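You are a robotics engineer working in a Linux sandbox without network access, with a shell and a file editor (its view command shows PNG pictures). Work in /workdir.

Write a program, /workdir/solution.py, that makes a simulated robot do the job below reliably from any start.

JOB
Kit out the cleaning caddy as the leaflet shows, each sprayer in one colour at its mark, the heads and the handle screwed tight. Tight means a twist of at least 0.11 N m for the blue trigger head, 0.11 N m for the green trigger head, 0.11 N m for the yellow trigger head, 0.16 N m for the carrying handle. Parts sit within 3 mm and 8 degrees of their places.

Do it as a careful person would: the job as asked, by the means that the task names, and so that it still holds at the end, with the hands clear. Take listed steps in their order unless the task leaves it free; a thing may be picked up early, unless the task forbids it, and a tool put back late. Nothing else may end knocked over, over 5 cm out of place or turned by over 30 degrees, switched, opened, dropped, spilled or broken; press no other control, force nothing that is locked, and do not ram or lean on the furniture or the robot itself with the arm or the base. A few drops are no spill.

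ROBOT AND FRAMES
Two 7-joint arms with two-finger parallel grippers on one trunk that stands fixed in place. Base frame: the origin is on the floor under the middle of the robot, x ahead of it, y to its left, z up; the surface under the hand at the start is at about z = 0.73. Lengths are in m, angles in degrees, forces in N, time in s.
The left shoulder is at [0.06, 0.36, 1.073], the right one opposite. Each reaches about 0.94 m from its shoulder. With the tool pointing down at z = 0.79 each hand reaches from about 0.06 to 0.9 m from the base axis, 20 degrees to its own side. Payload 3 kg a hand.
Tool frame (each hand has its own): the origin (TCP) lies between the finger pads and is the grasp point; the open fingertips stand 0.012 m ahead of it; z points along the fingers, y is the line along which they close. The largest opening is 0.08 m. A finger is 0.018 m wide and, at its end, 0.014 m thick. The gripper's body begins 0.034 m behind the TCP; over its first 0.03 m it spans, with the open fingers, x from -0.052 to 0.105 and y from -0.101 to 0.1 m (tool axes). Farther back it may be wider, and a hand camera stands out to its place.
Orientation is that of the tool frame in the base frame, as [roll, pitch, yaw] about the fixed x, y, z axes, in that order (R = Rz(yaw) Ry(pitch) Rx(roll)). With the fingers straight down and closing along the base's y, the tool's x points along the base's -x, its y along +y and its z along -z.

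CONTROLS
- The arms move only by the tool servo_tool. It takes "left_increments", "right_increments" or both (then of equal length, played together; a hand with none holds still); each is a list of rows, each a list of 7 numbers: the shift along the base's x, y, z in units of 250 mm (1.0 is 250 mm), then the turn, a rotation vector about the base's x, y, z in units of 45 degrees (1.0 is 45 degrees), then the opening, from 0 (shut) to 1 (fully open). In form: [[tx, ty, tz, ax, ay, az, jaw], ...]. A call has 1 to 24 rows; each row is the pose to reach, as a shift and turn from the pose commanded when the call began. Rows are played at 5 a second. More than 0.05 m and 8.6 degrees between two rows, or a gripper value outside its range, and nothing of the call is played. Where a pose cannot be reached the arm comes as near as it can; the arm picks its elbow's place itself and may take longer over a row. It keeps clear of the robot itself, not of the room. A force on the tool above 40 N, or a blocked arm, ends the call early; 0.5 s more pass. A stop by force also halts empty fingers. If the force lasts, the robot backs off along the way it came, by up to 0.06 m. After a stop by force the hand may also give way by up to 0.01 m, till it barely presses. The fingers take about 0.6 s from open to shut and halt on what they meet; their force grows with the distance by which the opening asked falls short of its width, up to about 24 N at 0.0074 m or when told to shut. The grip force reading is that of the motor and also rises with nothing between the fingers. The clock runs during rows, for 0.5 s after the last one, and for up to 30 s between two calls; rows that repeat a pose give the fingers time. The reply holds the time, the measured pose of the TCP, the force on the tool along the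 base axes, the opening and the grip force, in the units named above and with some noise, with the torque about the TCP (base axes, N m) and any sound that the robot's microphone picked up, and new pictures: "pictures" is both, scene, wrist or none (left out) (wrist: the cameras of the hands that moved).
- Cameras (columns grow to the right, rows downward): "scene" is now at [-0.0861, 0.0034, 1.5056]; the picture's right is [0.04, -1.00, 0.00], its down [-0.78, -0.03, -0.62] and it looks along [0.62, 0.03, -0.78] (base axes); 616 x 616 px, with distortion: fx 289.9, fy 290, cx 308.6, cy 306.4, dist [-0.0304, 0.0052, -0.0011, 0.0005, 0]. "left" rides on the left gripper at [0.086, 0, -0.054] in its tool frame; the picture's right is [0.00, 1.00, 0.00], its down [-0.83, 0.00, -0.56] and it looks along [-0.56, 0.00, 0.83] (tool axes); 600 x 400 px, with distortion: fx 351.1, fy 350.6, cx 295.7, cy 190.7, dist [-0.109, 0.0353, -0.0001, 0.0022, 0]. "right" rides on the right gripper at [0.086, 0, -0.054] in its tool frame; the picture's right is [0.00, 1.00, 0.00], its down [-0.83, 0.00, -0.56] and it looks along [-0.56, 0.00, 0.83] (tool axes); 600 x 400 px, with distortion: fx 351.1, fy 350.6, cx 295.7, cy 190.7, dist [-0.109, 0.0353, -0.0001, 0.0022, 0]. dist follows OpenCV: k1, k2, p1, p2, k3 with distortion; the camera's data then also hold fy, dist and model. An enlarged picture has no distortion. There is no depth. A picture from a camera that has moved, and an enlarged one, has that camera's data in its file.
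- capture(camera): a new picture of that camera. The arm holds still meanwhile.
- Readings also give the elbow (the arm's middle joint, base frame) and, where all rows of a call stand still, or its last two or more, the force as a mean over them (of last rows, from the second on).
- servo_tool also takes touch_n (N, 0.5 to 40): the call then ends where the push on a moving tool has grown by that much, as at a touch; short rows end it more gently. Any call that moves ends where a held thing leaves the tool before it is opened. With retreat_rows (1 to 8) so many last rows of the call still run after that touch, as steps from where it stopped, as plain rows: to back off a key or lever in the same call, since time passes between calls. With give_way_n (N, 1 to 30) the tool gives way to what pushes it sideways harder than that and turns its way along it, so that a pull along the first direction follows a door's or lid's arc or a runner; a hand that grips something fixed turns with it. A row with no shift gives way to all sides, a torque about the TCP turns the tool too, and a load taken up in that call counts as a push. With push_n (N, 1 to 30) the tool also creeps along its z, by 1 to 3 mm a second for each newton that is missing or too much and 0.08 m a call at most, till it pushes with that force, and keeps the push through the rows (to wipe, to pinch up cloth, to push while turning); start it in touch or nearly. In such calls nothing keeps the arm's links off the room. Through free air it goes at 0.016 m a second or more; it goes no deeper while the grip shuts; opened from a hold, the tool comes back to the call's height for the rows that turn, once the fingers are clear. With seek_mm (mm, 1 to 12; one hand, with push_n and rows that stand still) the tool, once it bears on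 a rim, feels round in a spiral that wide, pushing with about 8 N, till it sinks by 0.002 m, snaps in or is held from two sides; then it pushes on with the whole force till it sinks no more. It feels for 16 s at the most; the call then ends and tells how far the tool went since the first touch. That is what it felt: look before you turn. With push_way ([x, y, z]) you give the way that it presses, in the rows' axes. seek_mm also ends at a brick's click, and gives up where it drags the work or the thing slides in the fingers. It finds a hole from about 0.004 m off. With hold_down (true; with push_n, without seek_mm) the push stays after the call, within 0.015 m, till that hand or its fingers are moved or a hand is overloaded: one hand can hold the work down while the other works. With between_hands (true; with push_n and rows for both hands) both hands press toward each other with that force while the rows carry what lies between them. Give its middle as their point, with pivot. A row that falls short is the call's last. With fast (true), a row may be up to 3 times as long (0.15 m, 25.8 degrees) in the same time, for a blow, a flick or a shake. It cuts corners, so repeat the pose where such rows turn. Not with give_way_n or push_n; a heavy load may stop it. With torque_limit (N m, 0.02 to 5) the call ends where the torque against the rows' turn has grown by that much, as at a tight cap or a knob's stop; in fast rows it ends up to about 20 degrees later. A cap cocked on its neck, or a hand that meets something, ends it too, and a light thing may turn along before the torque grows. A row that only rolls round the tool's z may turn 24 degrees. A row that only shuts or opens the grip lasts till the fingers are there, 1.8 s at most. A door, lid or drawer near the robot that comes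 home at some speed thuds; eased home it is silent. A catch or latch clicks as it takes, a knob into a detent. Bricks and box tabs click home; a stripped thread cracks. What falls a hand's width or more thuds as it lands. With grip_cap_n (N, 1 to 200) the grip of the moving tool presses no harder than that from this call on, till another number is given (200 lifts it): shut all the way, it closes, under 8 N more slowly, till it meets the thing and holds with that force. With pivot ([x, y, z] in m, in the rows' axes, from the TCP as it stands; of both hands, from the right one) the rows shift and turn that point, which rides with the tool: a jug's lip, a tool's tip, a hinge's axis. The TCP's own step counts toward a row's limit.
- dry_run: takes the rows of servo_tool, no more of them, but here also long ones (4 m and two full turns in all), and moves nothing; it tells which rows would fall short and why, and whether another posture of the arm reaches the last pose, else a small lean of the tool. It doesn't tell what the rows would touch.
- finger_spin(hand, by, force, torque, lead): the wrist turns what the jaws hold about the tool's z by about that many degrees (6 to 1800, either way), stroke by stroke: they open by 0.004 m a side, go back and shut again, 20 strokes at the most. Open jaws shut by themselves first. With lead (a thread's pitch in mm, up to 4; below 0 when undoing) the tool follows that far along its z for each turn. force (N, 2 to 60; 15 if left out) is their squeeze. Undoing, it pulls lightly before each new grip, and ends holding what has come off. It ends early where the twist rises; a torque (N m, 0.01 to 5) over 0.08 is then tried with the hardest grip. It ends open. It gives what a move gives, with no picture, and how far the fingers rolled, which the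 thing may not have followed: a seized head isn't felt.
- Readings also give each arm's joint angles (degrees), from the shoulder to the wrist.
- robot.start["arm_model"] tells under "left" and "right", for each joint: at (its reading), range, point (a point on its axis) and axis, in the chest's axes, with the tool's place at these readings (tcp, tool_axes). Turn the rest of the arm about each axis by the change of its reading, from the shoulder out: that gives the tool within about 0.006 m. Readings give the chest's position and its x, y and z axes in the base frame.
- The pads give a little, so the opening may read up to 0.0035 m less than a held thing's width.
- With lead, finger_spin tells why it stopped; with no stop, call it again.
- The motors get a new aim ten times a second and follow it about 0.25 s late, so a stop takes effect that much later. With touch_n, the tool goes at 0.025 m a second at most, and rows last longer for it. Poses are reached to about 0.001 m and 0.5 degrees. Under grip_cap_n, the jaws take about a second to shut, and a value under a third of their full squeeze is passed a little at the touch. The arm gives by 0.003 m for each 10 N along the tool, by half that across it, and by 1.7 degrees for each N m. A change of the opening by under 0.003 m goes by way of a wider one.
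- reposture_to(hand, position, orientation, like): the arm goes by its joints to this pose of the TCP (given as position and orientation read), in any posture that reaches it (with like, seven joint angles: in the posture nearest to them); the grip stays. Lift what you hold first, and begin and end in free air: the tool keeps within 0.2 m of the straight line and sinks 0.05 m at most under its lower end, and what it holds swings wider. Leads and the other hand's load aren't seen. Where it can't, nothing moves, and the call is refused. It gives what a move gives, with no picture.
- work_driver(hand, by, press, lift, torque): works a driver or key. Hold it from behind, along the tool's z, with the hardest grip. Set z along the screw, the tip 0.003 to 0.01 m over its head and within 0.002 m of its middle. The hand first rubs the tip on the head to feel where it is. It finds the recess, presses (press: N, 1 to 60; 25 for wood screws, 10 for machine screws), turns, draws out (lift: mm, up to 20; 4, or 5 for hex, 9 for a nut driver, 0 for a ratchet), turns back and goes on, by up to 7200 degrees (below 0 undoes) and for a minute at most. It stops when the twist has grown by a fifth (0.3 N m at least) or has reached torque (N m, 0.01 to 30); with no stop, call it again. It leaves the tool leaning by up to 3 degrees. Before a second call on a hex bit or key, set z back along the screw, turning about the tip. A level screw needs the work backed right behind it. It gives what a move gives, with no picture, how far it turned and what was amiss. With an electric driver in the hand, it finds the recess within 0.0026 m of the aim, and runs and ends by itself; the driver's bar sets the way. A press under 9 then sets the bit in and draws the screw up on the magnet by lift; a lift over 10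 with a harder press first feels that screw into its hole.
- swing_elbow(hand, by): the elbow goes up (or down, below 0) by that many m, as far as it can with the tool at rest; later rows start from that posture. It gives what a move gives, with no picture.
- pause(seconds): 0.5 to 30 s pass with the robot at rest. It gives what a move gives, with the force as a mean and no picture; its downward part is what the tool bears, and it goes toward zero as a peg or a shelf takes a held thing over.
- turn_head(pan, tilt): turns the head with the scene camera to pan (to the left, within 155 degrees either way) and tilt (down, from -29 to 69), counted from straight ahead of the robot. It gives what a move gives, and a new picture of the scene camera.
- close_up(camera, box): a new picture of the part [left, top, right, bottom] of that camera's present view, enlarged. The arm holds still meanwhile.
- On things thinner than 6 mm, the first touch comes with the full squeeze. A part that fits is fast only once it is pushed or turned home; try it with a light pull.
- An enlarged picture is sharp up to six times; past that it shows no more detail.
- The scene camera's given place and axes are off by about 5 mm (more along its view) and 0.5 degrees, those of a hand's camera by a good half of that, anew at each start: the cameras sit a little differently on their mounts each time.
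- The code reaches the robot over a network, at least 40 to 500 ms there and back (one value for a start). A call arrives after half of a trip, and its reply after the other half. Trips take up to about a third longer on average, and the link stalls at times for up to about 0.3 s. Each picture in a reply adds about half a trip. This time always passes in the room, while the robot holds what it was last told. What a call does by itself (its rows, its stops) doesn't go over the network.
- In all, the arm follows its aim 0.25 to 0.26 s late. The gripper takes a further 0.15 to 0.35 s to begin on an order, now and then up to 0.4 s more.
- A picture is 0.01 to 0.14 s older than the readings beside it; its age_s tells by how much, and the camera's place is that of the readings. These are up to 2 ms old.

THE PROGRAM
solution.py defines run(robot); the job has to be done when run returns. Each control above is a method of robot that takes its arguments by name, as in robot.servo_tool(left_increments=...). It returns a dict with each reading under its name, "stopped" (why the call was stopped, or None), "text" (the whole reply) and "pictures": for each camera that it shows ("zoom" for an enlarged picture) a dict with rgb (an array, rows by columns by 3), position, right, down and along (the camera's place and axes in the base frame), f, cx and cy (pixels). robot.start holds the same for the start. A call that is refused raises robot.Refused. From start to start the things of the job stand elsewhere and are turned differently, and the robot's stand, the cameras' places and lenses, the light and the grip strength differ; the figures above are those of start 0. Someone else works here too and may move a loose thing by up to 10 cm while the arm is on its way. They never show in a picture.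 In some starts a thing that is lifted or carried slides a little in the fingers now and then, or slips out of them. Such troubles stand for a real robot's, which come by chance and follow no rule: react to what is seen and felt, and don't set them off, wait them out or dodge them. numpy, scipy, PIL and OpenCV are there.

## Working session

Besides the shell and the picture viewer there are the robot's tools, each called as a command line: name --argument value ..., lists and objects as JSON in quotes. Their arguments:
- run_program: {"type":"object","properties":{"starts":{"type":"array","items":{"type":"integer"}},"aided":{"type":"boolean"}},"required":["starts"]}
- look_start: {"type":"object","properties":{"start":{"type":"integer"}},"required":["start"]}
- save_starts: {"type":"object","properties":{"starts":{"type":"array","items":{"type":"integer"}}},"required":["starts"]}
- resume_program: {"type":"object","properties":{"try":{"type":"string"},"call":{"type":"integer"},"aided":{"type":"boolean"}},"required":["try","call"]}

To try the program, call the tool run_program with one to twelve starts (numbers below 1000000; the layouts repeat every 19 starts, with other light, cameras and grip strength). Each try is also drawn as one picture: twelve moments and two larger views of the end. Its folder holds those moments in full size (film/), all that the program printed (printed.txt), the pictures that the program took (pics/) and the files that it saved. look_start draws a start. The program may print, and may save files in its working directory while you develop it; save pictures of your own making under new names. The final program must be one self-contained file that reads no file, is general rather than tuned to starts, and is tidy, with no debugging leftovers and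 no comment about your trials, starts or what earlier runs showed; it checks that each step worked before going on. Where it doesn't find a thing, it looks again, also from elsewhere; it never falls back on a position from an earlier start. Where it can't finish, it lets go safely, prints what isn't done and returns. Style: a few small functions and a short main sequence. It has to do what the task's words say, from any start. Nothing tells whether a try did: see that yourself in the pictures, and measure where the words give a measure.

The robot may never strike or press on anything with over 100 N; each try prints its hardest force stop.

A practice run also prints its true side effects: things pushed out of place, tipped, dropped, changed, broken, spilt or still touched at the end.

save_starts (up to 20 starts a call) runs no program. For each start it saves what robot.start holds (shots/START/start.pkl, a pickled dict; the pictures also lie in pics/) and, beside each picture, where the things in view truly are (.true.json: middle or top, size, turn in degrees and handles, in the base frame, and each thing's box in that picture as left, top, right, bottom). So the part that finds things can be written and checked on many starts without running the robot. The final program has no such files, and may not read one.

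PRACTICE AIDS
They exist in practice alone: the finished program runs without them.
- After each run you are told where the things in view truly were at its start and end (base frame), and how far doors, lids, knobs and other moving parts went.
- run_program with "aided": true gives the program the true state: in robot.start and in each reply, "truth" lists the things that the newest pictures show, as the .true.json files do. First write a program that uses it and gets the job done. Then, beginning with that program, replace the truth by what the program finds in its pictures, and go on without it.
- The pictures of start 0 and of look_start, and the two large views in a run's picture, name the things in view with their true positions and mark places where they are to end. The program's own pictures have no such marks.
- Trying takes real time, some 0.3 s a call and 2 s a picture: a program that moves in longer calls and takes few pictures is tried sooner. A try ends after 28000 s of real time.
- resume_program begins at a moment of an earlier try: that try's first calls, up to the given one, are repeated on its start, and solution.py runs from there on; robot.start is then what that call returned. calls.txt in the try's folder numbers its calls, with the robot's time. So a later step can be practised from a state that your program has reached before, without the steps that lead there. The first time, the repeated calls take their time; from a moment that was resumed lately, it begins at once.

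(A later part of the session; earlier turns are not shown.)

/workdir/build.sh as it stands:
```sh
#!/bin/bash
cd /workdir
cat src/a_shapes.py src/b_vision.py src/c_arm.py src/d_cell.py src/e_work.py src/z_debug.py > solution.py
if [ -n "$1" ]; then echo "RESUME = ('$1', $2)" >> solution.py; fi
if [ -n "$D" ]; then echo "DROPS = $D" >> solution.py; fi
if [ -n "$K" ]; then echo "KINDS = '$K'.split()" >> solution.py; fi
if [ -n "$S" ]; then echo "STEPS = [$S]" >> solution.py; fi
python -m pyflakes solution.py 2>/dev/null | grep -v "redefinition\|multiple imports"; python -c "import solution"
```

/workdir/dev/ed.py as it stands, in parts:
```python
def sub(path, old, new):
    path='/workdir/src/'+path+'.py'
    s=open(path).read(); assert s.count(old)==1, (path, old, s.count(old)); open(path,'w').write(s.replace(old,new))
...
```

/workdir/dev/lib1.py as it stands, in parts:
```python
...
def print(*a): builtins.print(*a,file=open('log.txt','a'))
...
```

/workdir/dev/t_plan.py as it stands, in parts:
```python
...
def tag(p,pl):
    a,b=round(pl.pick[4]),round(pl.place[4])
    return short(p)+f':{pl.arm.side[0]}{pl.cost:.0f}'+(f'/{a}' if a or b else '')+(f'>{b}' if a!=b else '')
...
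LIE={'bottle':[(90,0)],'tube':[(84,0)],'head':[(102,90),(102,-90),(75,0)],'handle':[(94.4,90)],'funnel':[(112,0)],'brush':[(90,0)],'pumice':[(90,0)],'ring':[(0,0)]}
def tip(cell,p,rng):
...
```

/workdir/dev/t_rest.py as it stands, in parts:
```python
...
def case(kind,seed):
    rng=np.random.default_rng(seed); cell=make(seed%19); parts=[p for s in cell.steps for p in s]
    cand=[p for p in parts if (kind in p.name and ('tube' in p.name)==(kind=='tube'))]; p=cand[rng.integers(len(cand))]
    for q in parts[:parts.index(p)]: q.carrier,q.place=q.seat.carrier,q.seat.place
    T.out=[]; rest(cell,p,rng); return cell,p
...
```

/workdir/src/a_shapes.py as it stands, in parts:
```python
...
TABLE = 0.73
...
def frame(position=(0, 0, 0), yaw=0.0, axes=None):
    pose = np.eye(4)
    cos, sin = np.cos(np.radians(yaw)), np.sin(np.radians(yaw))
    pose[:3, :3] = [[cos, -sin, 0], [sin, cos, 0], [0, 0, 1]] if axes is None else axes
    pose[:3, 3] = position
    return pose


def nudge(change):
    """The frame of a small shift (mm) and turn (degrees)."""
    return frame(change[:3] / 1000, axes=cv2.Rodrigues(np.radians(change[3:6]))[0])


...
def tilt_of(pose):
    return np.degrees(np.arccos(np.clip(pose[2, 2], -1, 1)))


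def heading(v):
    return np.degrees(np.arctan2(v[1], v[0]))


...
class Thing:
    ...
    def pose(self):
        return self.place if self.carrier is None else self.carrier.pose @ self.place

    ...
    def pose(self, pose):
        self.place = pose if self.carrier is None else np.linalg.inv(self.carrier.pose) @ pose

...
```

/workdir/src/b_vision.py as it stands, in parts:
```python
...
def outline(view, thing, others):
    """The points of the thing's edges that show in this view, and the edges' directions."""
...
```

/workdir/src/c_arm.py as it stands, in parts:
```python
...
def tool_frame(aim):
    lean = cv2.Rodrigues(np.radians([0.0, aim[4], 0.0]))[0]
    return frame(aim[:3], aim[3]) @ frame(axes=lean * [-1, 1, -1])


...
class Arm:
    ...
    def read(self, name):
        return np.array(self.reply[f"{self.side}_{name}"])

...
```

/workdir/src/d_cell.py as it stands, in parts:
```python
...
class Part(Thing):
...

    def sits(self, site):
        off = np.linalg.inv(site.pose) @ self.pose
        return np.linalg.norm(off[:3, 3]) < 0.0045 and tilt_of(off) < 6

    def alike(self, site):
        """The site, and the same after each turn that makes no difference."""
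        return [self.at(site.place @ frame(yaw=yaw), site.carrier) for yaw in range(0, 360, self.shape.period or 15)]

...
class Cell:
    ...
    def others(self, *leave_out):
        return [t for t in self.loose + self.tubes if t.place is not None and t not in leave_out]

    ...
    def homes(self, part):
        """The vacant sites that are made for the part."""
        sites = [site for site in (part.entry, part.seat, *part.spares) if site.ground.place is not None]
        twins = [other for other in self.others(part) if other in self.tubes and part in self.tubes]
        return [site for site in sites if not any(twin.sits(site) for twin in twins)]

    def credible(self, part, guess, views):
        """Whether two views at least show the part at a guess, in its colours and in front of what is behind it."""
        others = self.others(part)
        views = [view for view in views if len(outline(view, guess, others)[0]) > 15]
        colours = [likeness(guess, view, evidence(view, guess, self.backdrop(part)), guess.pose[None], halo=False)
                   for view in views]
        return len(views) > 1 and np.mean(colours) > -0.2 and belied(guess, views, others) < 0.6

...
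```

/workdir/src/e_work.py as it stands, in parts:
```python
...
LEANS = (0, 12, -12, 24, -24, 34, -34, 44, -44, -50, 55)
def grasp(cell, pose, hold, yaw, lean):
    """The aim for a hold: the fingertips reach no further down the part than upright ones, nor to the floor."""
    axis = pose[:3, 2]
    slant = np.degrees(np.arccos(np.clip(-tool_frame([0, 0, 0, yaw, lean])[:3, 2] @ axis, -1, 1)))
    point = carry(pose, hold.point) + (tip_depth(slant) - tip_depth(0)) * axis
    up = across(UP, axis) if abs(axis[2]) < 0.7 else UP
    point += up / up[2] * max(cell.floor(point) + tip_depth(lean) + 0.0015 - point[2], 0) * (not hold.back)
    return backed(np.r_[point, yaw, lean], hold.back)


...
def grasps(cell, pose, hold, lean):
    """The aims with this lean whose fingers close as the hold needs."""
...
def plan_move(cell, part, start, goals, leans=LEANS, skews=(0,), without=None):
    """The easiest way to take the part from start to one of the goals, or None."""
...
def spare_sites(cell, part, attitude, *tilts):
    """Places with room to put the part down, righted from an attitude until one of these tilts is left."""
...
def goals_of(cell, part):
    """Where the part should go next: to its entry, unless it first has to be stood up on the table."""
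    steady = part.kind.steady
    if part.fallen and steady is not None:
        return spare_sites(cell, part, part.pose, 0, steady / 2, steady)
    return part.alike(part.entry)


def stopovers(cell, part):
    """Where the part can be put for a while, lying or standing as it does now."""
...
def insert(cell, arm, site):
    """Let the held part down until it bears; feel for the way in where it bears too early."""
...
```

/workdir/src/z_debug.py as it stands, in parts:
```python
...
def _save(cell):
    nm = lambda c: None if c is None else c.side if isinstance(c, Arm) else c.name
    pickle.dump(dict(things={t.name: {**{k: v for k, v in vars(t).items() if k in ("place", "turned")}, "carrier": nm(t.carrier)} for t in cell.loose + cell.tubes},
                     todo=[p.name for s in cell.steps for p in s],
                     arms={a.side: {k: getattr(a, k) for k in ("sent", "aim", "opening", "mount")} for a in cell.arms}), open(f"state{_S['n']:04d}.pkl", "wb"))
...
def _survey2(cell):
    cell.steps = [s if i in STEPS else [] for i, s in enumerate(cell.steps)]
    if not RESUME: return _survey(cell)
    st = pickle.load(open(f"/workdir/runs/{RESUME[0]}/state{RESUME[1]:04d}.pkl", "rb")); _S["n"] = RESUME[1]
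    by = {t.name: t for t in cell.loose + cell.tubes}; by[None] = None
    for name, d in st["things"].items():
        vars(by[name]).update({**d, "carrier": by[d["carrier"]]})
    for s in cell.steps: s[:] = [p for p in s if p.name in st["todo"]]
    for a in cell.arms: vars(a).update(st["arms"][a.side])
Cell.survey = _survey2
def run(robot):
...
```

```bash
cd /workdir; cat src/a_shapes.py | sed -n 1,200p; cat dev/t_rest.py dev/t_plan.py dev/t_fp.py dev/id.sh dev/plan.sh
```

```text
"""Kit out the cleaning caddy: bottles, neck rings, dip tubes, trigger heads, handle, accessories.

Every thing is modelled as a few convex solids. The same models serve to find it in the
pictures (by colour, then by its edges) and to keep the hands clear of it. Models are written
in mm about the middle of the thing's foot; all else is in m, degrees and the base frame.
"""
import itertools
from collections import namedtuple
from functools import lru_cache

import cv2
import numpy as np
from scipy.spatial import ConvexHull
from scipy.spatial.distance import cdist
from scipy.spatial.transform import Rotation

TABLE = 0.73
UP = np.array([0.0, 0.0, 1.0])
COLOURS = ("blue", "green", "yellow")


class Trouble(Exception):
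    """A step did not work out, and may be tried again."""


class Impasse(Exception):
    """The job cannot be finished."""


# ---------------------------------------------------------------- geometry

def frame(position=(0, 0, 0), yaw=0.0, axes=None):
    pose = np.eye(4)
    cos, sin = np.cos(np.radians(yaw)), np.sin(np.radians(yaw))
    pose[:3, :3] = [[cos, -sin, 0], [sin, cos, 0], [0, 0, 1]] if axes is None else axes
    pose[:3, 3] = position
    return pose


def nudge(change):
    """The frame of a small shift (mm) and turn (degrees)."""
    return frame(change[:3] / 1000, axes=cv2.Rodrigues(np.radians(change[3:6]))[0])


def carry(pose, points):
    return points @ pose[:3, :3].T + pose[:3, 3]


def unit(v):
    return v / (np.linalg.norm(v, axis=-1, keepdims=True) + 1e-12)


def wrap(angle, period=360):
    return (angle + period / 2) % period - period / 2


def tilt_of(pose):
    return np.degrees(np.arccos(np.clip(pose[2, 2], -1, 1)))


def heading(v):
    return np.degrees(np.arctan2(v[1], v[0]))


def yaw_of(pose):
    return heading(pose[:, 0])


def across(v, axis):
    return unit(v - (v @ axis) * axis)


def swung(pose, pivot, way, to, short=0.0):
    """The pose turned about the pivot so that the direction way comes to another, but for short degrees."""
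    angle = np.arccos(np.clip(way @ to, -1, 1)) - np.radians(short)
    return frame(pivot, axes=cv2.Rodrigues(unit(np.cross(way, to)) * angle)[0]) @ frame(-pivot) @ pose


class Solid:
    """A convex piece of one colour. A flat one is a mark or an opening in a surface."""

    def __init__(self, colour, corners):
        self.colour = colour
        self.corners = np.array(corners, float) / 1000
        self.flat = np.ptp(self.corners, axis=0).min() < 3e-4
        self.hull = ConvexHull(self.corners)
        self.planes = np.unique(self.hull.equations.round(6), axis=0)
        self.rim = np.vstack([self.corners, self.edges(0.02)[:, 0]])

    def distance(self, points):
        return (points @ self.planes[:, :3].T + self.planes[:, 3]).max(-1)

    def gap(self, points):
        """How far the nearest of the points is, told up to 0.035 m."""
        for axis, (low, high) in enumerate(zip(self.corners.min(0) - 0.035, self.corners.max(0) + 0.035)):
            points = points[(points[:, axis] > low) & (points[:, axis] < high)]
        return self.distance(points).min(initial=0.035)

    def hides(self, eye, points):
        """Which points lie behind this piece, seen from the eye."""
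        start = self.planes[:, :3] @ eye + self.planes[:, 3] + 2e-4
        rate = (points - eye) @ self.planes[:, :3].T + 1e-12
        reach = -start / rate
        enter = np.where(rate < 0, reach, 0).max(1)
        return enter < np.where(rate > 0, reach, 1).min(1).clip(max=1)

    def edges(self, spacing):
        """Rows of: a point on an edge, the edge's direction, the normals of its two faces."""
        normals, rows = self.hull.equations[:, :3], []
        for face, (corners, beside) in enumerate(zip(self.hull.simplices, self.hull.neighbors)):
            for k, other in enumerate(beside):
                a, b = self.corners[np.delete(corners, k)]
                length = np.linalg.norm(b - a)
                if other > face and normals[face] @ normals[other] < 0.9999 and length > 5e-4:
                    count = int(length / spacing) + 1
                    rows += [[a + (b - a) * (i + 0.5) / count, (b - a) / length,
                              normals[face], normals[other]] for i in range(count)]
        return np.array(rows)

    def skin(self, spacing):
        """Points spread over the surface, and their normals."""
        faces = self.corners[self.hull.simplices]
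        area = np.linalg.norm(np.cross(faces[:, 1] - faces[:, 0], faces[:, 2] - faces[:, 0]), axis=1)
        count = max(12, int(area.sum() / 2 / spacing ** 2))
        which = np.searchsorted(np.cumsum(area), (np.arange(count) + 0.5) / count * area.sum())
        mix = np.random.default_rng(0).dirichlet([1, 1, 1], count)
        return np.einsum("nk,nkd->nd", mix, faces[which]), self.hull.equations[which, :3]


def lathe(*profile, at=(0, 0), sides=32):
    """Corners of a body of revolution, from (radius, height) pairs."""
    turn = np.arange(sides) * 2 * np.pi / sides
    return np.array([[at[0] + r * np.cos(a), at[1] + r * np.sin(a), z] for r, z in profile for a in turn])


def box(x, y, z):
    return np.array(list(itertools.product(x, y, z)), float)


def square(width, depth, z, at=(0, 0), radius=0):
    """Corners of an upright box with rounded upright edges."""
    corners = [(at[0] + i * (width / 2 - radius), at[1] + j * (depth / 2 - radius))
               for i in (-1, 1) for j in (-1, 1)]
    return np.vstack([lathe(*[(radius, h) for h in z], at=c, sides=16 if radius else 1) for c in corners])


def level(corners, height):
    """Lay an upright body down along x, at this height."""
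    return corners[:, [2, 0, 1]] + [0, 0, height]


class Shape:
    """A thing's solids, with sample points on its edges and on its outer surface."""

    def __init__(self, *pieces, period=0, yaws=None, flips=1):
        self.solids = [Solid(*piece) for piece in pieces]
        self.period = period  # the turn after which it looks the same; 0 for a round thing
        self.flips = flips  # how many ways up it looks the same
        self.yaws = yaws or (0, period)
        self.corners = np.vstack([s.corners for s in self.solids])
        self.top = self.corners[:, 2].max()
        self.radius = np.linalg.norm(self.corners[:, :2], axis=1).max()
        self.leeway = np.clip(1.7 / self.radius, 14, 45) if period else 0  # how far off a first guess at its turn may be
        size = np.linalg.norm(np.ptp(self.corners, axis=0))
        self.edges = np.vstack([s.edges(size / 40) for s in self.solids])
        self.skin = {}
        for solid in self.solids:
            points, normals = solid.skin(np.clip(size / 25, 0.002, 0.009))
            bare = np.all([s.distance(points + 1e-4 * normals) > 0 for s in self.solids], axis=0)
            self.skin.setdefault(solid.colour, []).extend(zip(points[bare], normals[bare]))
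        self.skin = {colour: np.array(rows) for colour, rows in self.skin.items() if rows}
        self.cloud = np.vstack([self.edges[:, 0]] + [rows[:, 0] for rows in self.skin.values()])
        self.colour = self.solids[0].colour
        self.middle = self.skin[self.colour][:, 0].mean(0) if self.colour else self.corners.mean(0)

    def spun_like(self, pose, model):
        """Of the poses that look like this one, the nearest to the model."""
        turn = yaw_of(np.linalg.inv(model) @ pose)
        return pose @ frame(yaw=(wrap(turn, self.period) if self.period else 0) - turn)

    def most_upright(self, pose):
        """Of the poses that look like this one, the one with the least tilt."""
        middle = self.top / 2 * UP
        rolls = [nudge(np.r_[0, 0, 0, roll, 0, 0]) for roll in range(0, 360, 360 // self.flips)]
        return min((pose @ frame(middle) @ roll @ frame(-middle) for roll in rolls), key=tilt_of)

    def apart(self, pose, model):
        """How far the corners at one pose are from those at another, on average."""
        return np.linalg.norm(carry(self.spun_like(pose, model) - model, self.corners), axis=1).mean()


# ---------------------------------------------------------------- the things

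SOCKETS = {"blue": (-100, 40), "green": (0, 40), "yellow": (100, 40)}
STUD, BOSS, BRUSH_POCKET, PUMICE_POCKET = (0, -25), (50, -47), (110, -40), (-100, -40)
MARKS = [(colour, square(40, 10, (29.8, 29.95), (x, 7))) for colour, (x, _) in SOCKETS.items()]


def table_shape():
    return Shape((None, square(700, 1300, (-1, 0))), period=180)
# realistic rest poses of one kind of part; does the planner get it mounted?
import sys; sys.path.insert(0,'dev')
import t_plan as T
from t_plan import *
def rest(cell,p,rng):
    tilt,spin=(lambda v:v[rng.integers(len(v))])(LIE['tube'] if 'tube' in p.name else next(v for k,v in LIE.items() if k in p.name))
    if 'pumice' in p.name or 'brush' in p.name and rng.uniform()<.3: tilt=rng.choice([0,0,0,90])
    while True:
        f=rng.uniform(); xy=p.pose[:2,3]*f+p.entry.pose[:2,3]*(1-f)+rng.normal(0,0.06,2)
        pose=frame(yaw=rng.uniform(0,360))@nudge(np.r_[0,0,0,0,tilt,0])@frame(yaw=spin); c=carry(pose,p.shape.corners)
        fl=cell.floor(np.r_[xy,0]); pose=frame(np.r_[xy,fl+0.0003]-[*c[:,:2].mean(0),c[:,2].min()])@pose
        if cell.overlap(p,pose)<=0: break
    if any(k in p.name for k in ('tube','funnel')):
        way=rng.choice([-2,2]); piv=pose[:3,3] if 'tube' in p.name else carry(pose,np.array([0,0,0.075]))
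        for k in range(180):
            nxt=frame(piv,way)@frame(-piv)@pose
            if cell.overlap(p,nxt)>0 or cell.floor(carry(nxt,p.shape.middle))<fl: break
            pose=nxt
    p.carrier,p.place=None,pose; m=p.middle; T.out.append(f'{short(p)}~{tilt:.0f}@{m[0]:.2f},{m[1]:.2f}{"C" if fl>TABLE else ""}')
def case(kind,seed):
    rng=np.random.default_rng(seed); cell=make(seed%19); parts=[p for s in cell.steps for p in s]
    cand=[p for p in parts if (kind in p.name and ('tube' in p.name)==(kind=='tube'))]; p=cand[rng.integers(len(cand))]
    for q in parts[:parts.index(p)]: q.carrier,q.place=q.seat.carrier,q.seat.place
    T.out=[]; rest(cell,p,rng); return cell,p
_tag=T.tag
T.tag=lambda p,pl:_tag(p,pl)+(f's{pl.hold.skew}' if pl.hold and pl.hold.skew else '')+('P' if pl.hold and pl.hold.back else '')
if __name__=='__main__':
  for kind in sys.argv[1].split(','):
    for seed in eval(sys.argv[2]):
        cell,p=case(kind,seed); todo=[p]; t0=time.process_time()
        try:
            for k in range(9):
                if todo: T.advance(cell,todo)
            if todo: raise Impasse('LOOP')
        except Impasse as e: T.out.append('FAIL '+str(e)[:10])
        print(seed,f'{time.process_time()-t0:.0f}s',' '.join(T.out),flush=True)
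import sys; sys.path.insert(0,'dev')
from tv2 import *
exec(src("a_shapes","b_vision","c_arm","d_cell","e_work")); g=globals()
def note(*a): pass
X={}
for f in glob.glob('dev/extra?.pkl'): X.update(pickle.load(open(f,'rb')))
for s in range(14,19):
    st=pickle.load(open(sorted(glob.glob(f'runs/019_start{s}/state*.pkl'))[0],'rb'))
    for n,d in st['things'].items(): X[s,n]=d['place']
class Fake:
    def __init__(s,st): s.start=st
def make(s):
    cell=Cell(Fake(pickle.load(open(f'shots/{s}/start.pkl' if s<14 else f'runs/019_start{s}/call0000.pkl','rb'))))
    for t in cell.loose: t.pose=X[s,t.name]
    for tube,x in zip(cell.tubes,(-0.05,0,0.05)): tube.carrier,tube.place=cell.rack,frame((x,0,0.016))
    return cell
def short(t): return (t.name[:1]+t.name.split()[-1][:1] if " " in t.name else t.name[:3]) if 'tube' not in t.name else 't'
def tag(p,pl):
    a,b=round(pl.pick[4]),round(pl.place[4])
    return short(p)+f':{pl.arm.side[0]}{pl.cost:.0f}'+(f'/{a}' if a or b else '')+(f'>{b}' if a!=b else '')
def push(cell,pl):
    p=pl.part; out.append('PUSH-'+tag(p,pl)+f'[{np.linalg.norm(pl.site.middle-p.middle)*100:.0f}]'); p.place=pl.site.place; c=carry(p.pose,p.shape.corners)
    p.place=frame((0,0,max(cell.floor(q) for q in c[::7])+0.001-c[:,2].min()))@p.place
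def fetch(cell,pl):
    p=pl.part
    out.append(('' if pl.site.ground is cell.caddy else 'VIA-')+tag(p,pl)); p.carrier,p.place=pl.site.carrier,pl.site.place; cell.last=pl
    if not p.carrier and 1<tilt_of(p.place)<35: p.place=frame((*p.place[:2,3],TABLE),yaw_of(p.place))
def screw(cell,p):
    if abs(cell.last.place[4])>1: q=plan_move(cell,p,p,[p],[0]); out.append('('+(tag(p,q) if q else 'NONE')+')')
    p.place=p.seat.place
def release(*a): pass
def recover(*a): pass
LIE={'bottle':[(90,0)],'tube':[(84,0)],'head':[(102,90),(102,-90),(75,0)],'handle':[(94.4,90)],'funnel':[(112,0)],'brush':[(90,0)],'pumice':[(90,0)],'ring':[(0,0)]}
def tip(cell,p,rng):
    tilt,spin=[v for k,v in LIE.items() if k in p.name][-1 if 'tube' not in p.name else 1][0] if 0 else (lambda v:v[rng.integers(len(v))])(LIE['tube'] if 'tube' in p.name else next(v for k,v in LIE.items() if k in p.name))
    cloud=cell.cloud(p)
    while True:
        f=rng.uniform(); xy=p.pose[:2,3]*f+p.entry.pose[:2,3]*(1-f)+rng.normal(0,0.05,2)
        pose=frame(yaw=rng.uniform(0,360))@nudge(np.r_[0,0,0,0,tilt,0])@frame(yaw=spin); c=carry(pose,p.shape.corners)
        fl=cell.floor(np.r_[xy,0]); pose=frame(np.r_[xy,fl+0.001]-[*c[:,:2].mean(0),c[:,2].min()])@pose
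        if part_gap(p,pose,cloud)>0.0005: break
    p.carrier,p.place=None,pose; out.append(f'| {short(p)}~{tilt:.0f}@{xy[0]:.2f},{xy[1]:.2f}{"C" if fl>TABLE else ""}')
if __name__=='__main__':
  for s in eval(sys.argv[1]):
    cell=make(s); out=[]; t0=time.process_time(); rng=np.random.default_rng(s+int(sys.argv[2]) if len(sys.argv)>2 else 0); tipped=set()
    for step in cell.steps:
      while step:
        if len(sys.argv)>2: todo=[step[0]]; tip(cell,todo[0],rng)
        else: todo=step
        try:
          for k in range(9):
            if todo: advance(cell,todo)
          if todo: raise Impasse('LOOP')
        except Impasse as e:
          out.append('FAIL '+str(e)[:18])
          for p in todo: p.carrier,p.place=p.seat.carrier,p.seat.place
          todo.clear()
        if len(sys.argv)>2: step.pop(0)
    print(s,f'{time.process_time()-t0:.0f}s',' '.join(out),flush=True)
import os,re,sys; sys.path.insert(0,'/workdir/dev')
from t_id import *
i,N=map(int,sys.argv[1].split('/')); out=[]
for run,n,name,end,m in list(events())[i::N]:
    cell=load(run,n); p=cell.by[name]; last=p.middle
    V=views(cell,run,[k for k in range(n+1,min(end,n+12)+1) if os.path.exists(f'/workdir/runs/{run}/call{k:04d}.pkl')])
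    V=[v for v in V if v.eye[2]<1.12 and v.eye[2]>0.9][:4]; spot=np.mean([v.eye+0.25*v.given[:3,2] for v in V],0); spot[2]=cell.floor(spot)+0.02
    if not cell.identify(p,V,spot): p.place=None
    for nm in ('pumice','dip tube of the yellow bottle','handle','brush'):
        q=cell.by[nm]
        if q is p or q.place is None or q.carrier and q.ground is cell.caddy: continue
        was=q.carrier,q.place; a=q.pose; ok=cell.identify(q,V,spot)
        out.append('.' if not ok else 'o' if q.shape.apart(q.pose,a)<0.01 else f'[{run[2:]} {n} {nm[:8]} t{tilt_of(q.pose):.0f} {q.middle} {q.carrier and q.carrier.name}]'); q.carrier,q.place=was
        print(out[-1],end='',flush=True)
export OMP_NUM_THREADS=1; cd /workdir
(timeout 570 python dev/t_id.py 0/2 $1 > /tmp/a.txt 2>&1 & timeout 570 python dev/t_id.py 1/2 $1 > /tmp/b.txt 2>&1; wait)
cat /tmp/a.txt /tmp/b.txt | grep -c "^ok"; cat /tmp/a.txt /tmp/b.txt | grep -v "^ok" | sort | tail -30
export OMP_NUM_THREADS=1 OPENBLAS_NUM_THREADS=1; (python dev/t_plan.py "${A:-range(0,19,2)}" $1 > dev/o1.txt 2>&1 & python dev/t_plan.py "${B:-range(1,19,2)}" $1 > dev/o2.txt 2>&1; wait); cat dev/o1.txt dev/o2.txt
```

```bash
cd /workdir; cat dev/ed.py dev/rp.py; sed -n 1,60p dev/t_id.py; sed -n 200,340p src/a_shapes.py
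```

```text
def sub(path, old, new):
    path='/workdir/src/'+path+'.py'
    s=open(path).read(); assert s.count(old)==1, (path, old, s.count(old)); open(path,'w').write(s.replace(old,new))
def between(path, a, b, new):
    path='/workdir/src/'+path+'.py'
    s=open(path).read(); i=s.index(a); j=s.index(b,i+1) if b else len(s); open(path,'w').write(s[:i]+new+s[j:])
import sys,time; sys.path.insert(0,'/workdir/dev')
from tv2 import *
exec(src('a_shapes','b_vision','c_arm','d_cell','e_work')); g=globals()
np.set_printoptions(precision=2,suppress=True,linewidth=200)
def note(*a): pass
class Fake:
    def __init__(s,st): s.start=st
def load(run,n):
    cell=Cell(Fake(pickle.load(open(f'/workdir/runs/{run}/call0000.pkl','rb'))))
    f=[f for f in sorted(glob.glob(f'/workdir/runs/{run}/state*.pkl')) if int(f[-8:-4])<=n][-1]
    st=pickle.load(open(f,'rb')); by={t.name:t for t in cell.loose+cell.tubes}; by[None]=None
    for a in cell.arms: vars(a).update(st['arms'][a.side]); by[a.side]=a; a.reply=call(run,int(f[-8:-4]))
    for name,d in st['things'].items(): vars(by[name]).update({**d,'carrier':by[d['carrier']]})
    for t in cell.loose+cell.tubes:
        if t.carrier in cell.arms: t.rest_on(None)
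    for s in cell.steps: s[:]=[p for p in s if p.name in st['todo']]
    cell.by=by; return cell
def views(cell,run,ns):
    out=[]
    for n in ns:
        r=call(run,n)
        for a in cell.arms:
            if a.side in r['pictures']:
                a.reply=r; v=View(r['pictures'][a.side],a.mount,a.fingers()); v.n=n; v.pic=r['pictures'][a.side]; out.append(v)
    return out
def crop(v,ts,others,w,pad=25):
    px=v.pixels(carry(ts[0].pose,ts[0].shape.corners)); lo=px.min(0)-pad; hi=px.max(0)+pad; c=(lo+hi)/2; h=max((hi-lo).max(),20); s=w/h; o=c-h/2
    im=cv2.warpAffine(v.pic['rgb'][...,::-1],np.array([[s,0,-o[0]*s],[0,s,-o[1]*s]]),(w,w),flags=cv2.INTER_CUBIC)
    for t in ts:
        pts,_=outline(v,t,others)
        for u in v.pixels(pts): cv2.circle(im,tuple(((u-o)*s).round().astype(int)),1,(255,0,255),-1)
    return im
def show(ims,cols,w): sheet.sheet(ims,cols,'/workdir/dev/a.png',w)
# identify benchmark on recorded drops: t_id.py PART_OF_N [filter]
import os,re,sys; sys.path.insert(0,'/workdir/dev')
from rp import *
if os.environ.get('PATCH'): exec(open(os.environ['PATCH']).read(),Cell.identify.__globals__)
def events():
    for d in sorted(glob.glob('/workdir/runs/02[5-9]_*')+glob.glob('/workdir/runs/0[3-9]?_*')):
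        if not os.path.exists(d+'/log.txt'): continue
        L=open(d+'/log.txt').read(); run=os.path.basename(d)
        for m in re.finditer(r'\[(\d+) \d+\] SETBACK (test drop|stopped.*held thing)',L):
            name=re.findall(r'\] plan (.*?) (?:left|right) ',L[:m.start()])[-1]; n=int(m[1])
            nxt=re.search(r'\[(\d+) \d+\] (identified '+name+r' [\d.]+ \[(.*?)\] ([\d.]+)|plan )',L[m.end():])
            yield run,n,name,int(nxt[1]) if nxt else n+60,nxt
def true_place(cell,run,n,end,p):
    key=p.name.replace(" bottle","-banded bottle") if "tube" not in p.name else "dip tube"
    for k in range(end,n,-1):
        try: T=[t for t in call(run,k).get('truth') or [] if key in t['name']]
        except FileNotFoundError: continue
        T=[t for t in T if all(np.linalg.norm(carry(o.pose,np.array([0,0,.051]))-t['centre'])>0.012 for o in cell.tubes if o is not p)] if 'tube' in key else T
        if T: return np.array(T[0]['centre']),T[0]['tilt']
    return None,None
if __name__=='__main__':
  i,N=map(int,sys.argv[1].split('/'))
  for run,n,name,end,m in [e for e in events() if len(sys.argv)<3 or re.search(sys.argv[2],e[0]+e[2])][i::N]:
    cell=load(run,n); p=cell.by[name]; c,tilt=true_place(cell,run,n,end,p)
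    mid=(p.shape.corners.max(0)+p.shape.corners.min(0))/2
    V=views(cell,run,[k for k in range(n+1,min(end,n+40)+1) if os.path.exists(f'/workdir/runs/{run}/call{k:04d}.pkl')])
    if c is None and m and m[3]: c0=np.array(m[3].split(),float)/1000
    elif c is None: print(run,name,'no truth'); continue
    else: c0=c
    spot=np.r_[c0[:2]+eval(os.environ.get("OFF","0.01")),cell.floor(c0)+0.02]
    close=sorted(V,key=lambda v:np.linalg.norm(np.cross(v.given[:3,2],c0-v.eye))+0.3*np.linalg.norm(c0-v.eye))[:4]
    t0=time.process_time(); ok=cell.identify(p,close,spot); got=carry(p.pose,mid) if c is not None else p.pose[:3,3]
    err=np.linalg.norm(got-c0)*1000; t=tilt if c is not None else float(m[4])
    good=ok and err<5 and (abs(tilt_of(p.pose)-t)<8 or p.shape.flips>1)
    print('ok ' if good else 'BAD' if ok else 'NOT',run[2:3]+run[9:],n,name.split()[-1] if 'tube' not in name else 'tube',f'{t:.0f}',f'h{(c0[2]-TABLE)*1000:.0f}',*([f'e{err:.0f} t{tilt_of(p.pose):.0f}'] if ok and not good else []),f'{time.process_time()-t0:.0f}s',flush=True)
    if os.environ.get('SHOW'): print(c0); IM=globals().get('IM',[])+[crop(v,[p],cell.others(p),250) for v in close]; show(IM,4,250)
    return Shape((None, square(700, 1300, (-1, 0))), period=180)


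def caddy_shape():
    top = (29.8, 29.95)
    return Shape(
        ("wood", square(300, 160, (0, 29.8))),
        *MARKS,
        *[(None, square(46, 46, top, at)) for at in SOCKETS.values()],
        (None, square(62, 37, top, PUMICE_POCKET)),
        (None, square(49, 49, top, BRUSH_POCKET)),
        (None, lathe((3.7, 30), (3.7, 41.3), (2.8, 42.2), at=STUD, sides=12)),
        (None, lathe((21.4, 30.4), (21.4, 34.5), (18.5, 37.5), at=BOSS)),
        period=360)


def rack_shape():
    return Shape(
        ("wood", square(180, 76, (0, 6))),
        ("wood", square(160, 44, (100, 106))),
        *[("wood", square(8, 44, (6, 100), (x, 0))) for x in (-76, 76)],
        period=180)


def leaflet_shape():
    def sheet(corners, *depths):
        return [[0.495 * up + 0.869 * d - 75, y, 0.869 * up - 0.495 * d + 2] for y, up in corners for d in depths]

    return Shape(("print", sheet(itertools.product((-209, 209), (3, 305)), 0, 3)),
                 ("wood", sheet(itertools.product((-164, -38), (15, 83)), -0.5, 0)),
                 ("wood", sheet([(185, 245), (105, 232), (112, 200), (196, 218)], -0.5, 0)),
                 period=360, yaws=(-40, 40))


def bottle_shape(colour):
    return Shape(
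        (colour, square(44.7, 44.7, (33.2, 63), radius=8.6)),
        (None, np.vstack([square(44, 44, (0, 73.8), radius=8), square(37, 37, (78,), radius=5)])),
        ("white", lathe((13.7, 78), (13.7, 104))),
        (None, lathe((10.6, 104), (10.6, 104.15))),
        period=90)


def ring_shape(colour):
    return Shape((colour, lathe((19.1, 0), (19.1, 6.6), (18.7, 7))),
                 (None, lathe((14.1, 7), (14.1, 7.15))), flips=2)


def tube_shape():
    return Shape(("pale", lathe((12.7, 90.5), (12.7, 92.2))),
                 ("pale", lathe((6, 92.2), (6, 101.4), (5, 102.4))),
                 ("pale", lathe((3.1, 0.4), (3.1, 90.5), sides=12)))


def head_shape(colour):
    side = np.array([(-32.8, 52.4), (8.3, 52.6), (22.7, 46.9), (25.1, 35.3), (12.4, 29.2), (-10, 29.3), (-32.8, 37.8)])
    middle = side.mean(0)
    body = [[x, y, z] for y, size in ((8.4, 1), (9.3, 0.93), (-8.4, 1), (-9.3, 0.93))
            for x, z in middle + (side - middle) * [0.5 + size / 2, size]]
    return Shape(
        (colour, body),
        (colour, lathe((17, 0), (17, 17.5), (15.5, 19))),
        (colour, lathe((10.6, 19), (10.6, 29.3))),
        ("white", level(lathe((7.2, -32.8), (7.2, -40.9), (5.2, -42.9), sides=16), 45.5)),
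        (None, [[x, y, z] for x, z in ((-29.3, 37), (-22.6, 35), (-37.3, 10.5), (-31.2, 8.5)) for y in (-4.9, 4.9)]),
        period=360)


def handle_shape():
    return Shape(("black", level(lathe((6.7, -40), (8.7, -38), (8.7, 38), (6.7, 40), sides=24), 146.5)),
                 ("black", lathe((6.6, 12), (6.6, 140), sides=24)),
                 ("black", lathe((20, 0), (20, 10), (12, 12))),
                 period=180)


def funnel_shape():
    return Shape(("orange", lathe((25, 0), (25.2, 11.3), (6.3, 36.4))),
                 ("orange", lathe((6.3, 35), (6, 58.2))),
                 (None, lathe((3.7, 58.2), (3.7, 58.35))))


def brush_shape():
    return Shape(("beech", lathe((23.2, 20.2), (23.2, 30.5), (21, 33))),
                 ("beech", lathe((10.8, 33), (10.8, 46))),
                 ("beech", lathe((10.8, 45), (15.8, 50.2), (15.8, 56.8), (14.6, 59.2), (7, 60.5))),
                 ("straw", lathe((22, 0), (23, 20.2))))


def pumice_shape():
    return Shape(("stone", np.vstack([square(59.8, 34.8, (2, 34.2), radius=2.7), square(55.6, 30.6, (0, 36.2), radius=1)])),
                 period=180, flips=4)


class Thing:
    """A thing and where it is believed to be: in the room, or on what carries it."""

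    def __init__(self, name, shape, place=None, carrier=None):
        self.name, self.shape, self.place, self.carrier = name, shape, place, carrier

    @property
    def pose(self):
        return self.place if self.carrier is None else self.carrier.pose @ self.place

    @pose.setter
    def pose(self, pose):
        self.place = pose if self.carrier is None else np.linalg.inv(self.carrier.pose) @ pose

    def at(self, place, carrier=None):
        """The same thing, imagined elsewhere."""
        return Thing(self.name, self.shape, place, carrier)

    @property
    def ground(self):
        """The thing on the table that bears this one, or else the thing itself."""
        return self.carrier.ground if self.carrier else self

    @property
    def middle(self):
        return carry(self.pose, self.shape.middle)

    @property
    def fallen(self):
        return tilt_of(self.pose) > 15

    @property
    def standing(self):
        """Whether it stands upright on the table."""
        return not self.carrier and tilt_of(self.pose) < 6 and abs(self.pose[2, 3] - TABLE) < 0.004

    def rest_on(self, carrier):
        pose = self.pose
        self.carrier = carrier
        self.pose = pose

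    def hides(self, eye, points):
        back = np.linalg.inv(self.pose)
        eye, points = carry(back, eye), carry(back, points)
        return np.any([s.hides(eye, points) for s in self.shape.solids if not s.flat], axis=0)
```

```bash
cd /workdir; cat > /tmp/e.py <<'EOF'
import sys; sys.path.insert(0,'dev')
from ed import *
sub('d_cell','''    def sits(self, site):
        off = np.linalg.inv(site.pose) @ self.pose
        return np.linalg.norm(off[:3, 3]) < 0.0045 and tilt_of(off) < 6

''','')
sub('a_shapes','''    def rest_on(self, carrier):''','''    def sits(self, site):
        off = np.linalg.inv(site.pose) @ self.pose
        return np.linalg.norm(off[:3, 3]) < 0.0045 and tilt_of(off) < 6

    def rest_on(self, carrier):''')
sub('d_cell','''        others = self.others(part)
        views = [view for view in views if len(outline(view, guess, others)[0]) > 15]''','''        others, least = self.others(part), -0.2 if any(guess.sits(site) for site in self.homes(part)) else 0.08
        views = [view for view in views if len(outline(view, guess, others)[0]) > 15]''')
sub('d_cell','np.mean(colours) > -0.2 and','np.mean(colours) > least and')
sub('e_work','np.clip(-tool_frame([0, 0, 0, yaw, lean])[:3, 2] @ axis, -1, 1)','np.clip(-tool_frame([0, 0, 0, yaw, lean])[:3, 2] @ axis, 0, 1)')
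sub('e_work','''    """Where the part should go next: to its entry, unless it first has to be stood up on the table."""
    steady = part.kind.steady
    if part.fallen''','''    """Where the part should go next: from upside down onto its side, from there upright, and then to its entry."""
    steady = part.kind.steady
    if tilt_of(part.pose) > 125:
        return [site for roll in (-20, 20) for site in spare_sites(cell, part, part.pose @ rolled(roll), 100)]
    if part.fallen''')
sub('a_shapes','''def carry(pose, points):''','''def rolled(angle):
    return nudge(np.r_[0, 0, 0, angle, 0, 0])


def carry(pose, points):''')
sub('a_shapes','''        rolls = [nudge(np.r_[0, 0, 0, roll, 0, 0]) for roll in range(0, 360, 360 // self.flips)]
''','''        rolls = [rolled(roll) for roll in range(0, 360, 360 // self.flips)]
''')
EOF
python /tmp/e.py; ./build.sh
python - <<'EOF'
import re
s=open('/workdir/dev/t_plan.py').read()
s=s.replace("    return cell\n","    cell.table.place=frame((*cell.leaflet.pose[:2,3]-(0.195,0),TABLE))\n    return cell\n",1)
s=s.replace("    if not p.carrier and 1<tilt_of(p.place)<35:","    if not p.carrier and 1<tilt_of(p.place)<35:")
s=s.replace("LIE={","import os\nLIE={").replace("def tip(","if os.environ.get('LIE'): LIE.update(eval(os.environ['LIE']))\ndef tip(")
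open('/workdir/dev/t_plan.py','w').write(s)
s=open('/workdir/dev/rp.py').read()
s=s.replace("    cell.by=by; return cell","    cell.table.place=st.get('table',frame((*cell.leaflet.pose[:2,3]-(0.195,0),TABLE)))\n    cell.by=by; return cell")
open('/workdir/dev/rp.py','w').write(s)
s=open('/workdir/src/z_debug.py').read()
s=s.replace("todo=[p.name for s in cell.steps for p in s],","todo=[p.name for s in cell.steps for p in s], table=cell.table.place,")
s=s.replace("    for a in cell.arms: vars(a).update(st[\"arms\"][a.side])","    for a in cell.arms: vars(a).update(st[\"arms\"][a.side])\n    cell.table.place = st.get('table', frame((*cell.leaflet.pose[:2, 3] - (0.195, 0), TABLE)))")
open('/workdir/src/z_debug.py','w').write(s)
EOF
export OMP_NUM_THREADS=1; (LIE="{'head':[(180,0),(179,40),(136,90),(150,0)]}" timeout 500 python dev/t_rest.py head "range(12)" > /tmp/a.txt 2>&1 & LIE="{'brush':[(180,0),(179,30)],'bottle':[(180,0)]}" timeout 500 python dev/t_rest.py brush,bottle "range(6)" > /tmp/b.txt 2>&1; wait); cat /tmp/a.txt /tmp/b.txt
```

```text
0 4s yh~136@0.51,-0.28 VIA-pum:r0 VIA-yh:r12/44>8 VIA-yh:r10/-24>64 yh:r2
1 5s gh~136@0.35,-0.37 VIA-gh:r12/24s-20 VIA-gh:r8/24>-12 VIA-gh:r12/44>-44 gh:r1
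0 2s bru~0@0.56,-0.15C bru:r2/-12
1 25s bru~180@0.62,-0.21 VIA-bru:r11/55>-25 VIA-bru:r12 VIA-bru:r8/34>-46 bru:r2/-12
2 2s bru~0@0.20,-0.05 bru:l2/-12
3 2s bru~0@0.57,0.02 bru:l2/-12
4 9s bru~179@0.67,-0.46 VIA-bru:r11/-34>45 VIA-bru:l9/34>-46 bru:l3/-12
5 12s bru~179@0.36,-0.05 VIA-bru:l12/55>-25 VIA-bru:l9/-24>56 bru:l5/34
0 376s yb~180@0.62,0.24 PUSH-yb:l0[9] PUSH-yb:l0[3] PUSH-yb:l0[3] PUSH-yb:l0[3] PUSH-yb:l0[3] PUSH-yb:l0[3] PUSH-yb:l1/24[3] PUSH-yb:l1/-24[3] PUSH-yb:l1/24[3] FAIL LOOP
```

```bash
cd /workdir; cat > /tmp/t.py <<'EOF'
import sys; sys.path.insert(0,'dev')
from t_rest import *
cell,p=case('head',int(sys.argv[1])); print(T.out, tilt_of(p.pose),flush=True)
t0=time.process_time(); G=goals_of(cell,p); print(len(G),time.process_time()-t0,flush=True)
for h in p.kind.holds+p.kind.more_holds: print(h.point,h.width,[len(grasps(cell,p.pose,h,l)) for l in LEANS])
t0=time.process_time(); pl=plan_move(cell,p,p,G); print(pl and T.tag(p,pl),time.process_time()-t0,flush=True)
t0=time.process_time(); pl=plan_move(cell,p,p,[p]); print(pl and T.tag(p,pl),time.process_time()-t0,flush=True)
EOF
export OMP_NUM_THREADS=1; LIE="{'head':[(180,0),(179,40),(136,90),(150,0)]}" timeout 200 python /tmp/t.py 2
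```

```text
['yh~179@0.55,-0.26'] 179.0000000000001
120 0.2532810309999999
[0.   0.   0.04] 0.0195 [3, 3, 3, 3, 3, 3, 3, 3, 3, 3, 3]
[-0.01  0.    0.04] 0.067 [3, 3, 3, 3, 3, 3, 3, 3, 3, 3, 3]
[0.   0.   0.01] 0.033 [38, 38, 38, 38, 38, 38, 38, 38, 38, 38, 38]
[-0.01  0.    0.04] 0.0195 [3, 3, 3, 3, 3, 3, 3, 3, 3, 3, 3]
None 2.9250056649999996
yh:r27/24 3.0170907500000004
```

```bash
cd /workdir; cat >> /tmp/t.py <<'EOF'
t0=time.process_time(); S=stopovers(cell,p); print(len(S),flush=True)
for s in S[:4]:
    t0=time.process_time(); a=plan_move(cell,p,p,p.alike(s)); t1=time.process_time(); b=plan_move(cell,p,s,G); print(a and T.tag(p,a),b and T.tag(p,b),t1-t0,time.process_time()-t1,flush=True)
EOF
export OMP_NUM_THREADS=1; LIE="{'head':[(180,0),(179,40),(136,90),(150,0)]}" timeout 200 python /tmp/t.py 2
```

```text
['yh~179@0.55,-0.26'] 179.0000000000001
120 0.26764082199999994
[0.   0.   0.04] 0.0195 [3, 3, 3, 3, 3, 3, 3, 3, 3, 3, 3]
[-0.01  0.    0.04] 0.067 [3, 3, 3, 3, 3, 3, 3, 3, 3, 3, 3]
[0.   0.   0.01] 0.033 [38, 38, 38, 38, 38, 38, 38, 38, 38, 38, 38]
[-0.01  0.    0.04] 0.0195 [3, 3, 3, 3, 3, 3, 3, 3, 3, 3, 3]
None 2.9832809989999998
yh:r27/24 2.8869072090000003
60
yh:r18/24 None 2.783194409000001 3.724397658999999
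yh:r18/24 None 2.9287086409999983 3.8225216189999998
yh:r18/24 None 3.0474632899999996 3.9267616280000013
yh:r18/24 None 2.9829190519999997 3.8673084819999985
```

```bash
cd /workdir; cat > /tmp/e.py <<'EOF'
import sys; sys.path.insert(0,'dev')
from ed import *
sub('e_work','''        return [site for roll in (-20, 20) for site in spare_sites(cell, part, part.pose @ rolled(roll), 100)]
''','''        tips = [rolled(20, way) for way in range(0, 360, 90)]
        return [site for tip in tips for site in spare_sites(cell, part, part.pose @ tip, 100)]
''')
sub('a_shapes','''def rolled(angle):
    return nudge(np.r_[0, 0, 0, angle, 0, 0])
''','''def rolled(angle, way=0):
    """The frame of a turn about the level line with this heading."""
    return nudge(np.r_[0, 0, 0, angle * frame(yaw=way)[:3, 0]])
''')
EOF
python /tmp/e.py; ./build.sh
export OMP_NUM_THREADS=1; (LIE="{'head':[(180,0),(179,40),(136,90),(150,0)]}" timeout 400 python dev/t_rest.py head "range(2,14)" > /tmp/a.txt 2>&1 & timeout 400 python dev/t_fp.py 0/4 > /tmp/b.txt 2>&1; wait); cat /tmp/a.txt /tmp/b.txt
```

```text
2 125s yh~179@0.55,-0.26 VIA-yh:r29/24 VIA-yh:l11/44>-37 VIA-yh:l11 VIA-yh:l7/55>-39 VIA-yh:l1 yh:r0
3 6s yh~180@0.31,-0.06 VIA-yh:l14/55>-25 VIA-yh:r18/-24>64 yh:l2
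4 226s yh~150@0.37,-0.03C VIA-yh:l12/0>2s40 VIA-yh:l10/-12>38 VIA-yh:l8/0>-1s20 VIA-yh:l8/0>-1s20 VIA-yh:l8/0>-1s20 VIA-yh:l8/0>-1s20 VIA-yh:l8/0>-1s20 VIA-yh:l8/0>-1s20 VIA-yh:l8/0>-1s20 FAIL LOOP
5 31s yh~150@0.28,-0.08 VIA-yh:r8/24>-26 VIA-yh:r16 VIA-yh:r10/44>-44 yh:r1
..............o............................o..
```

```bash
cd /workdir; bash dev/id.sh; D=3 ./build.sh
```

```text
59
```

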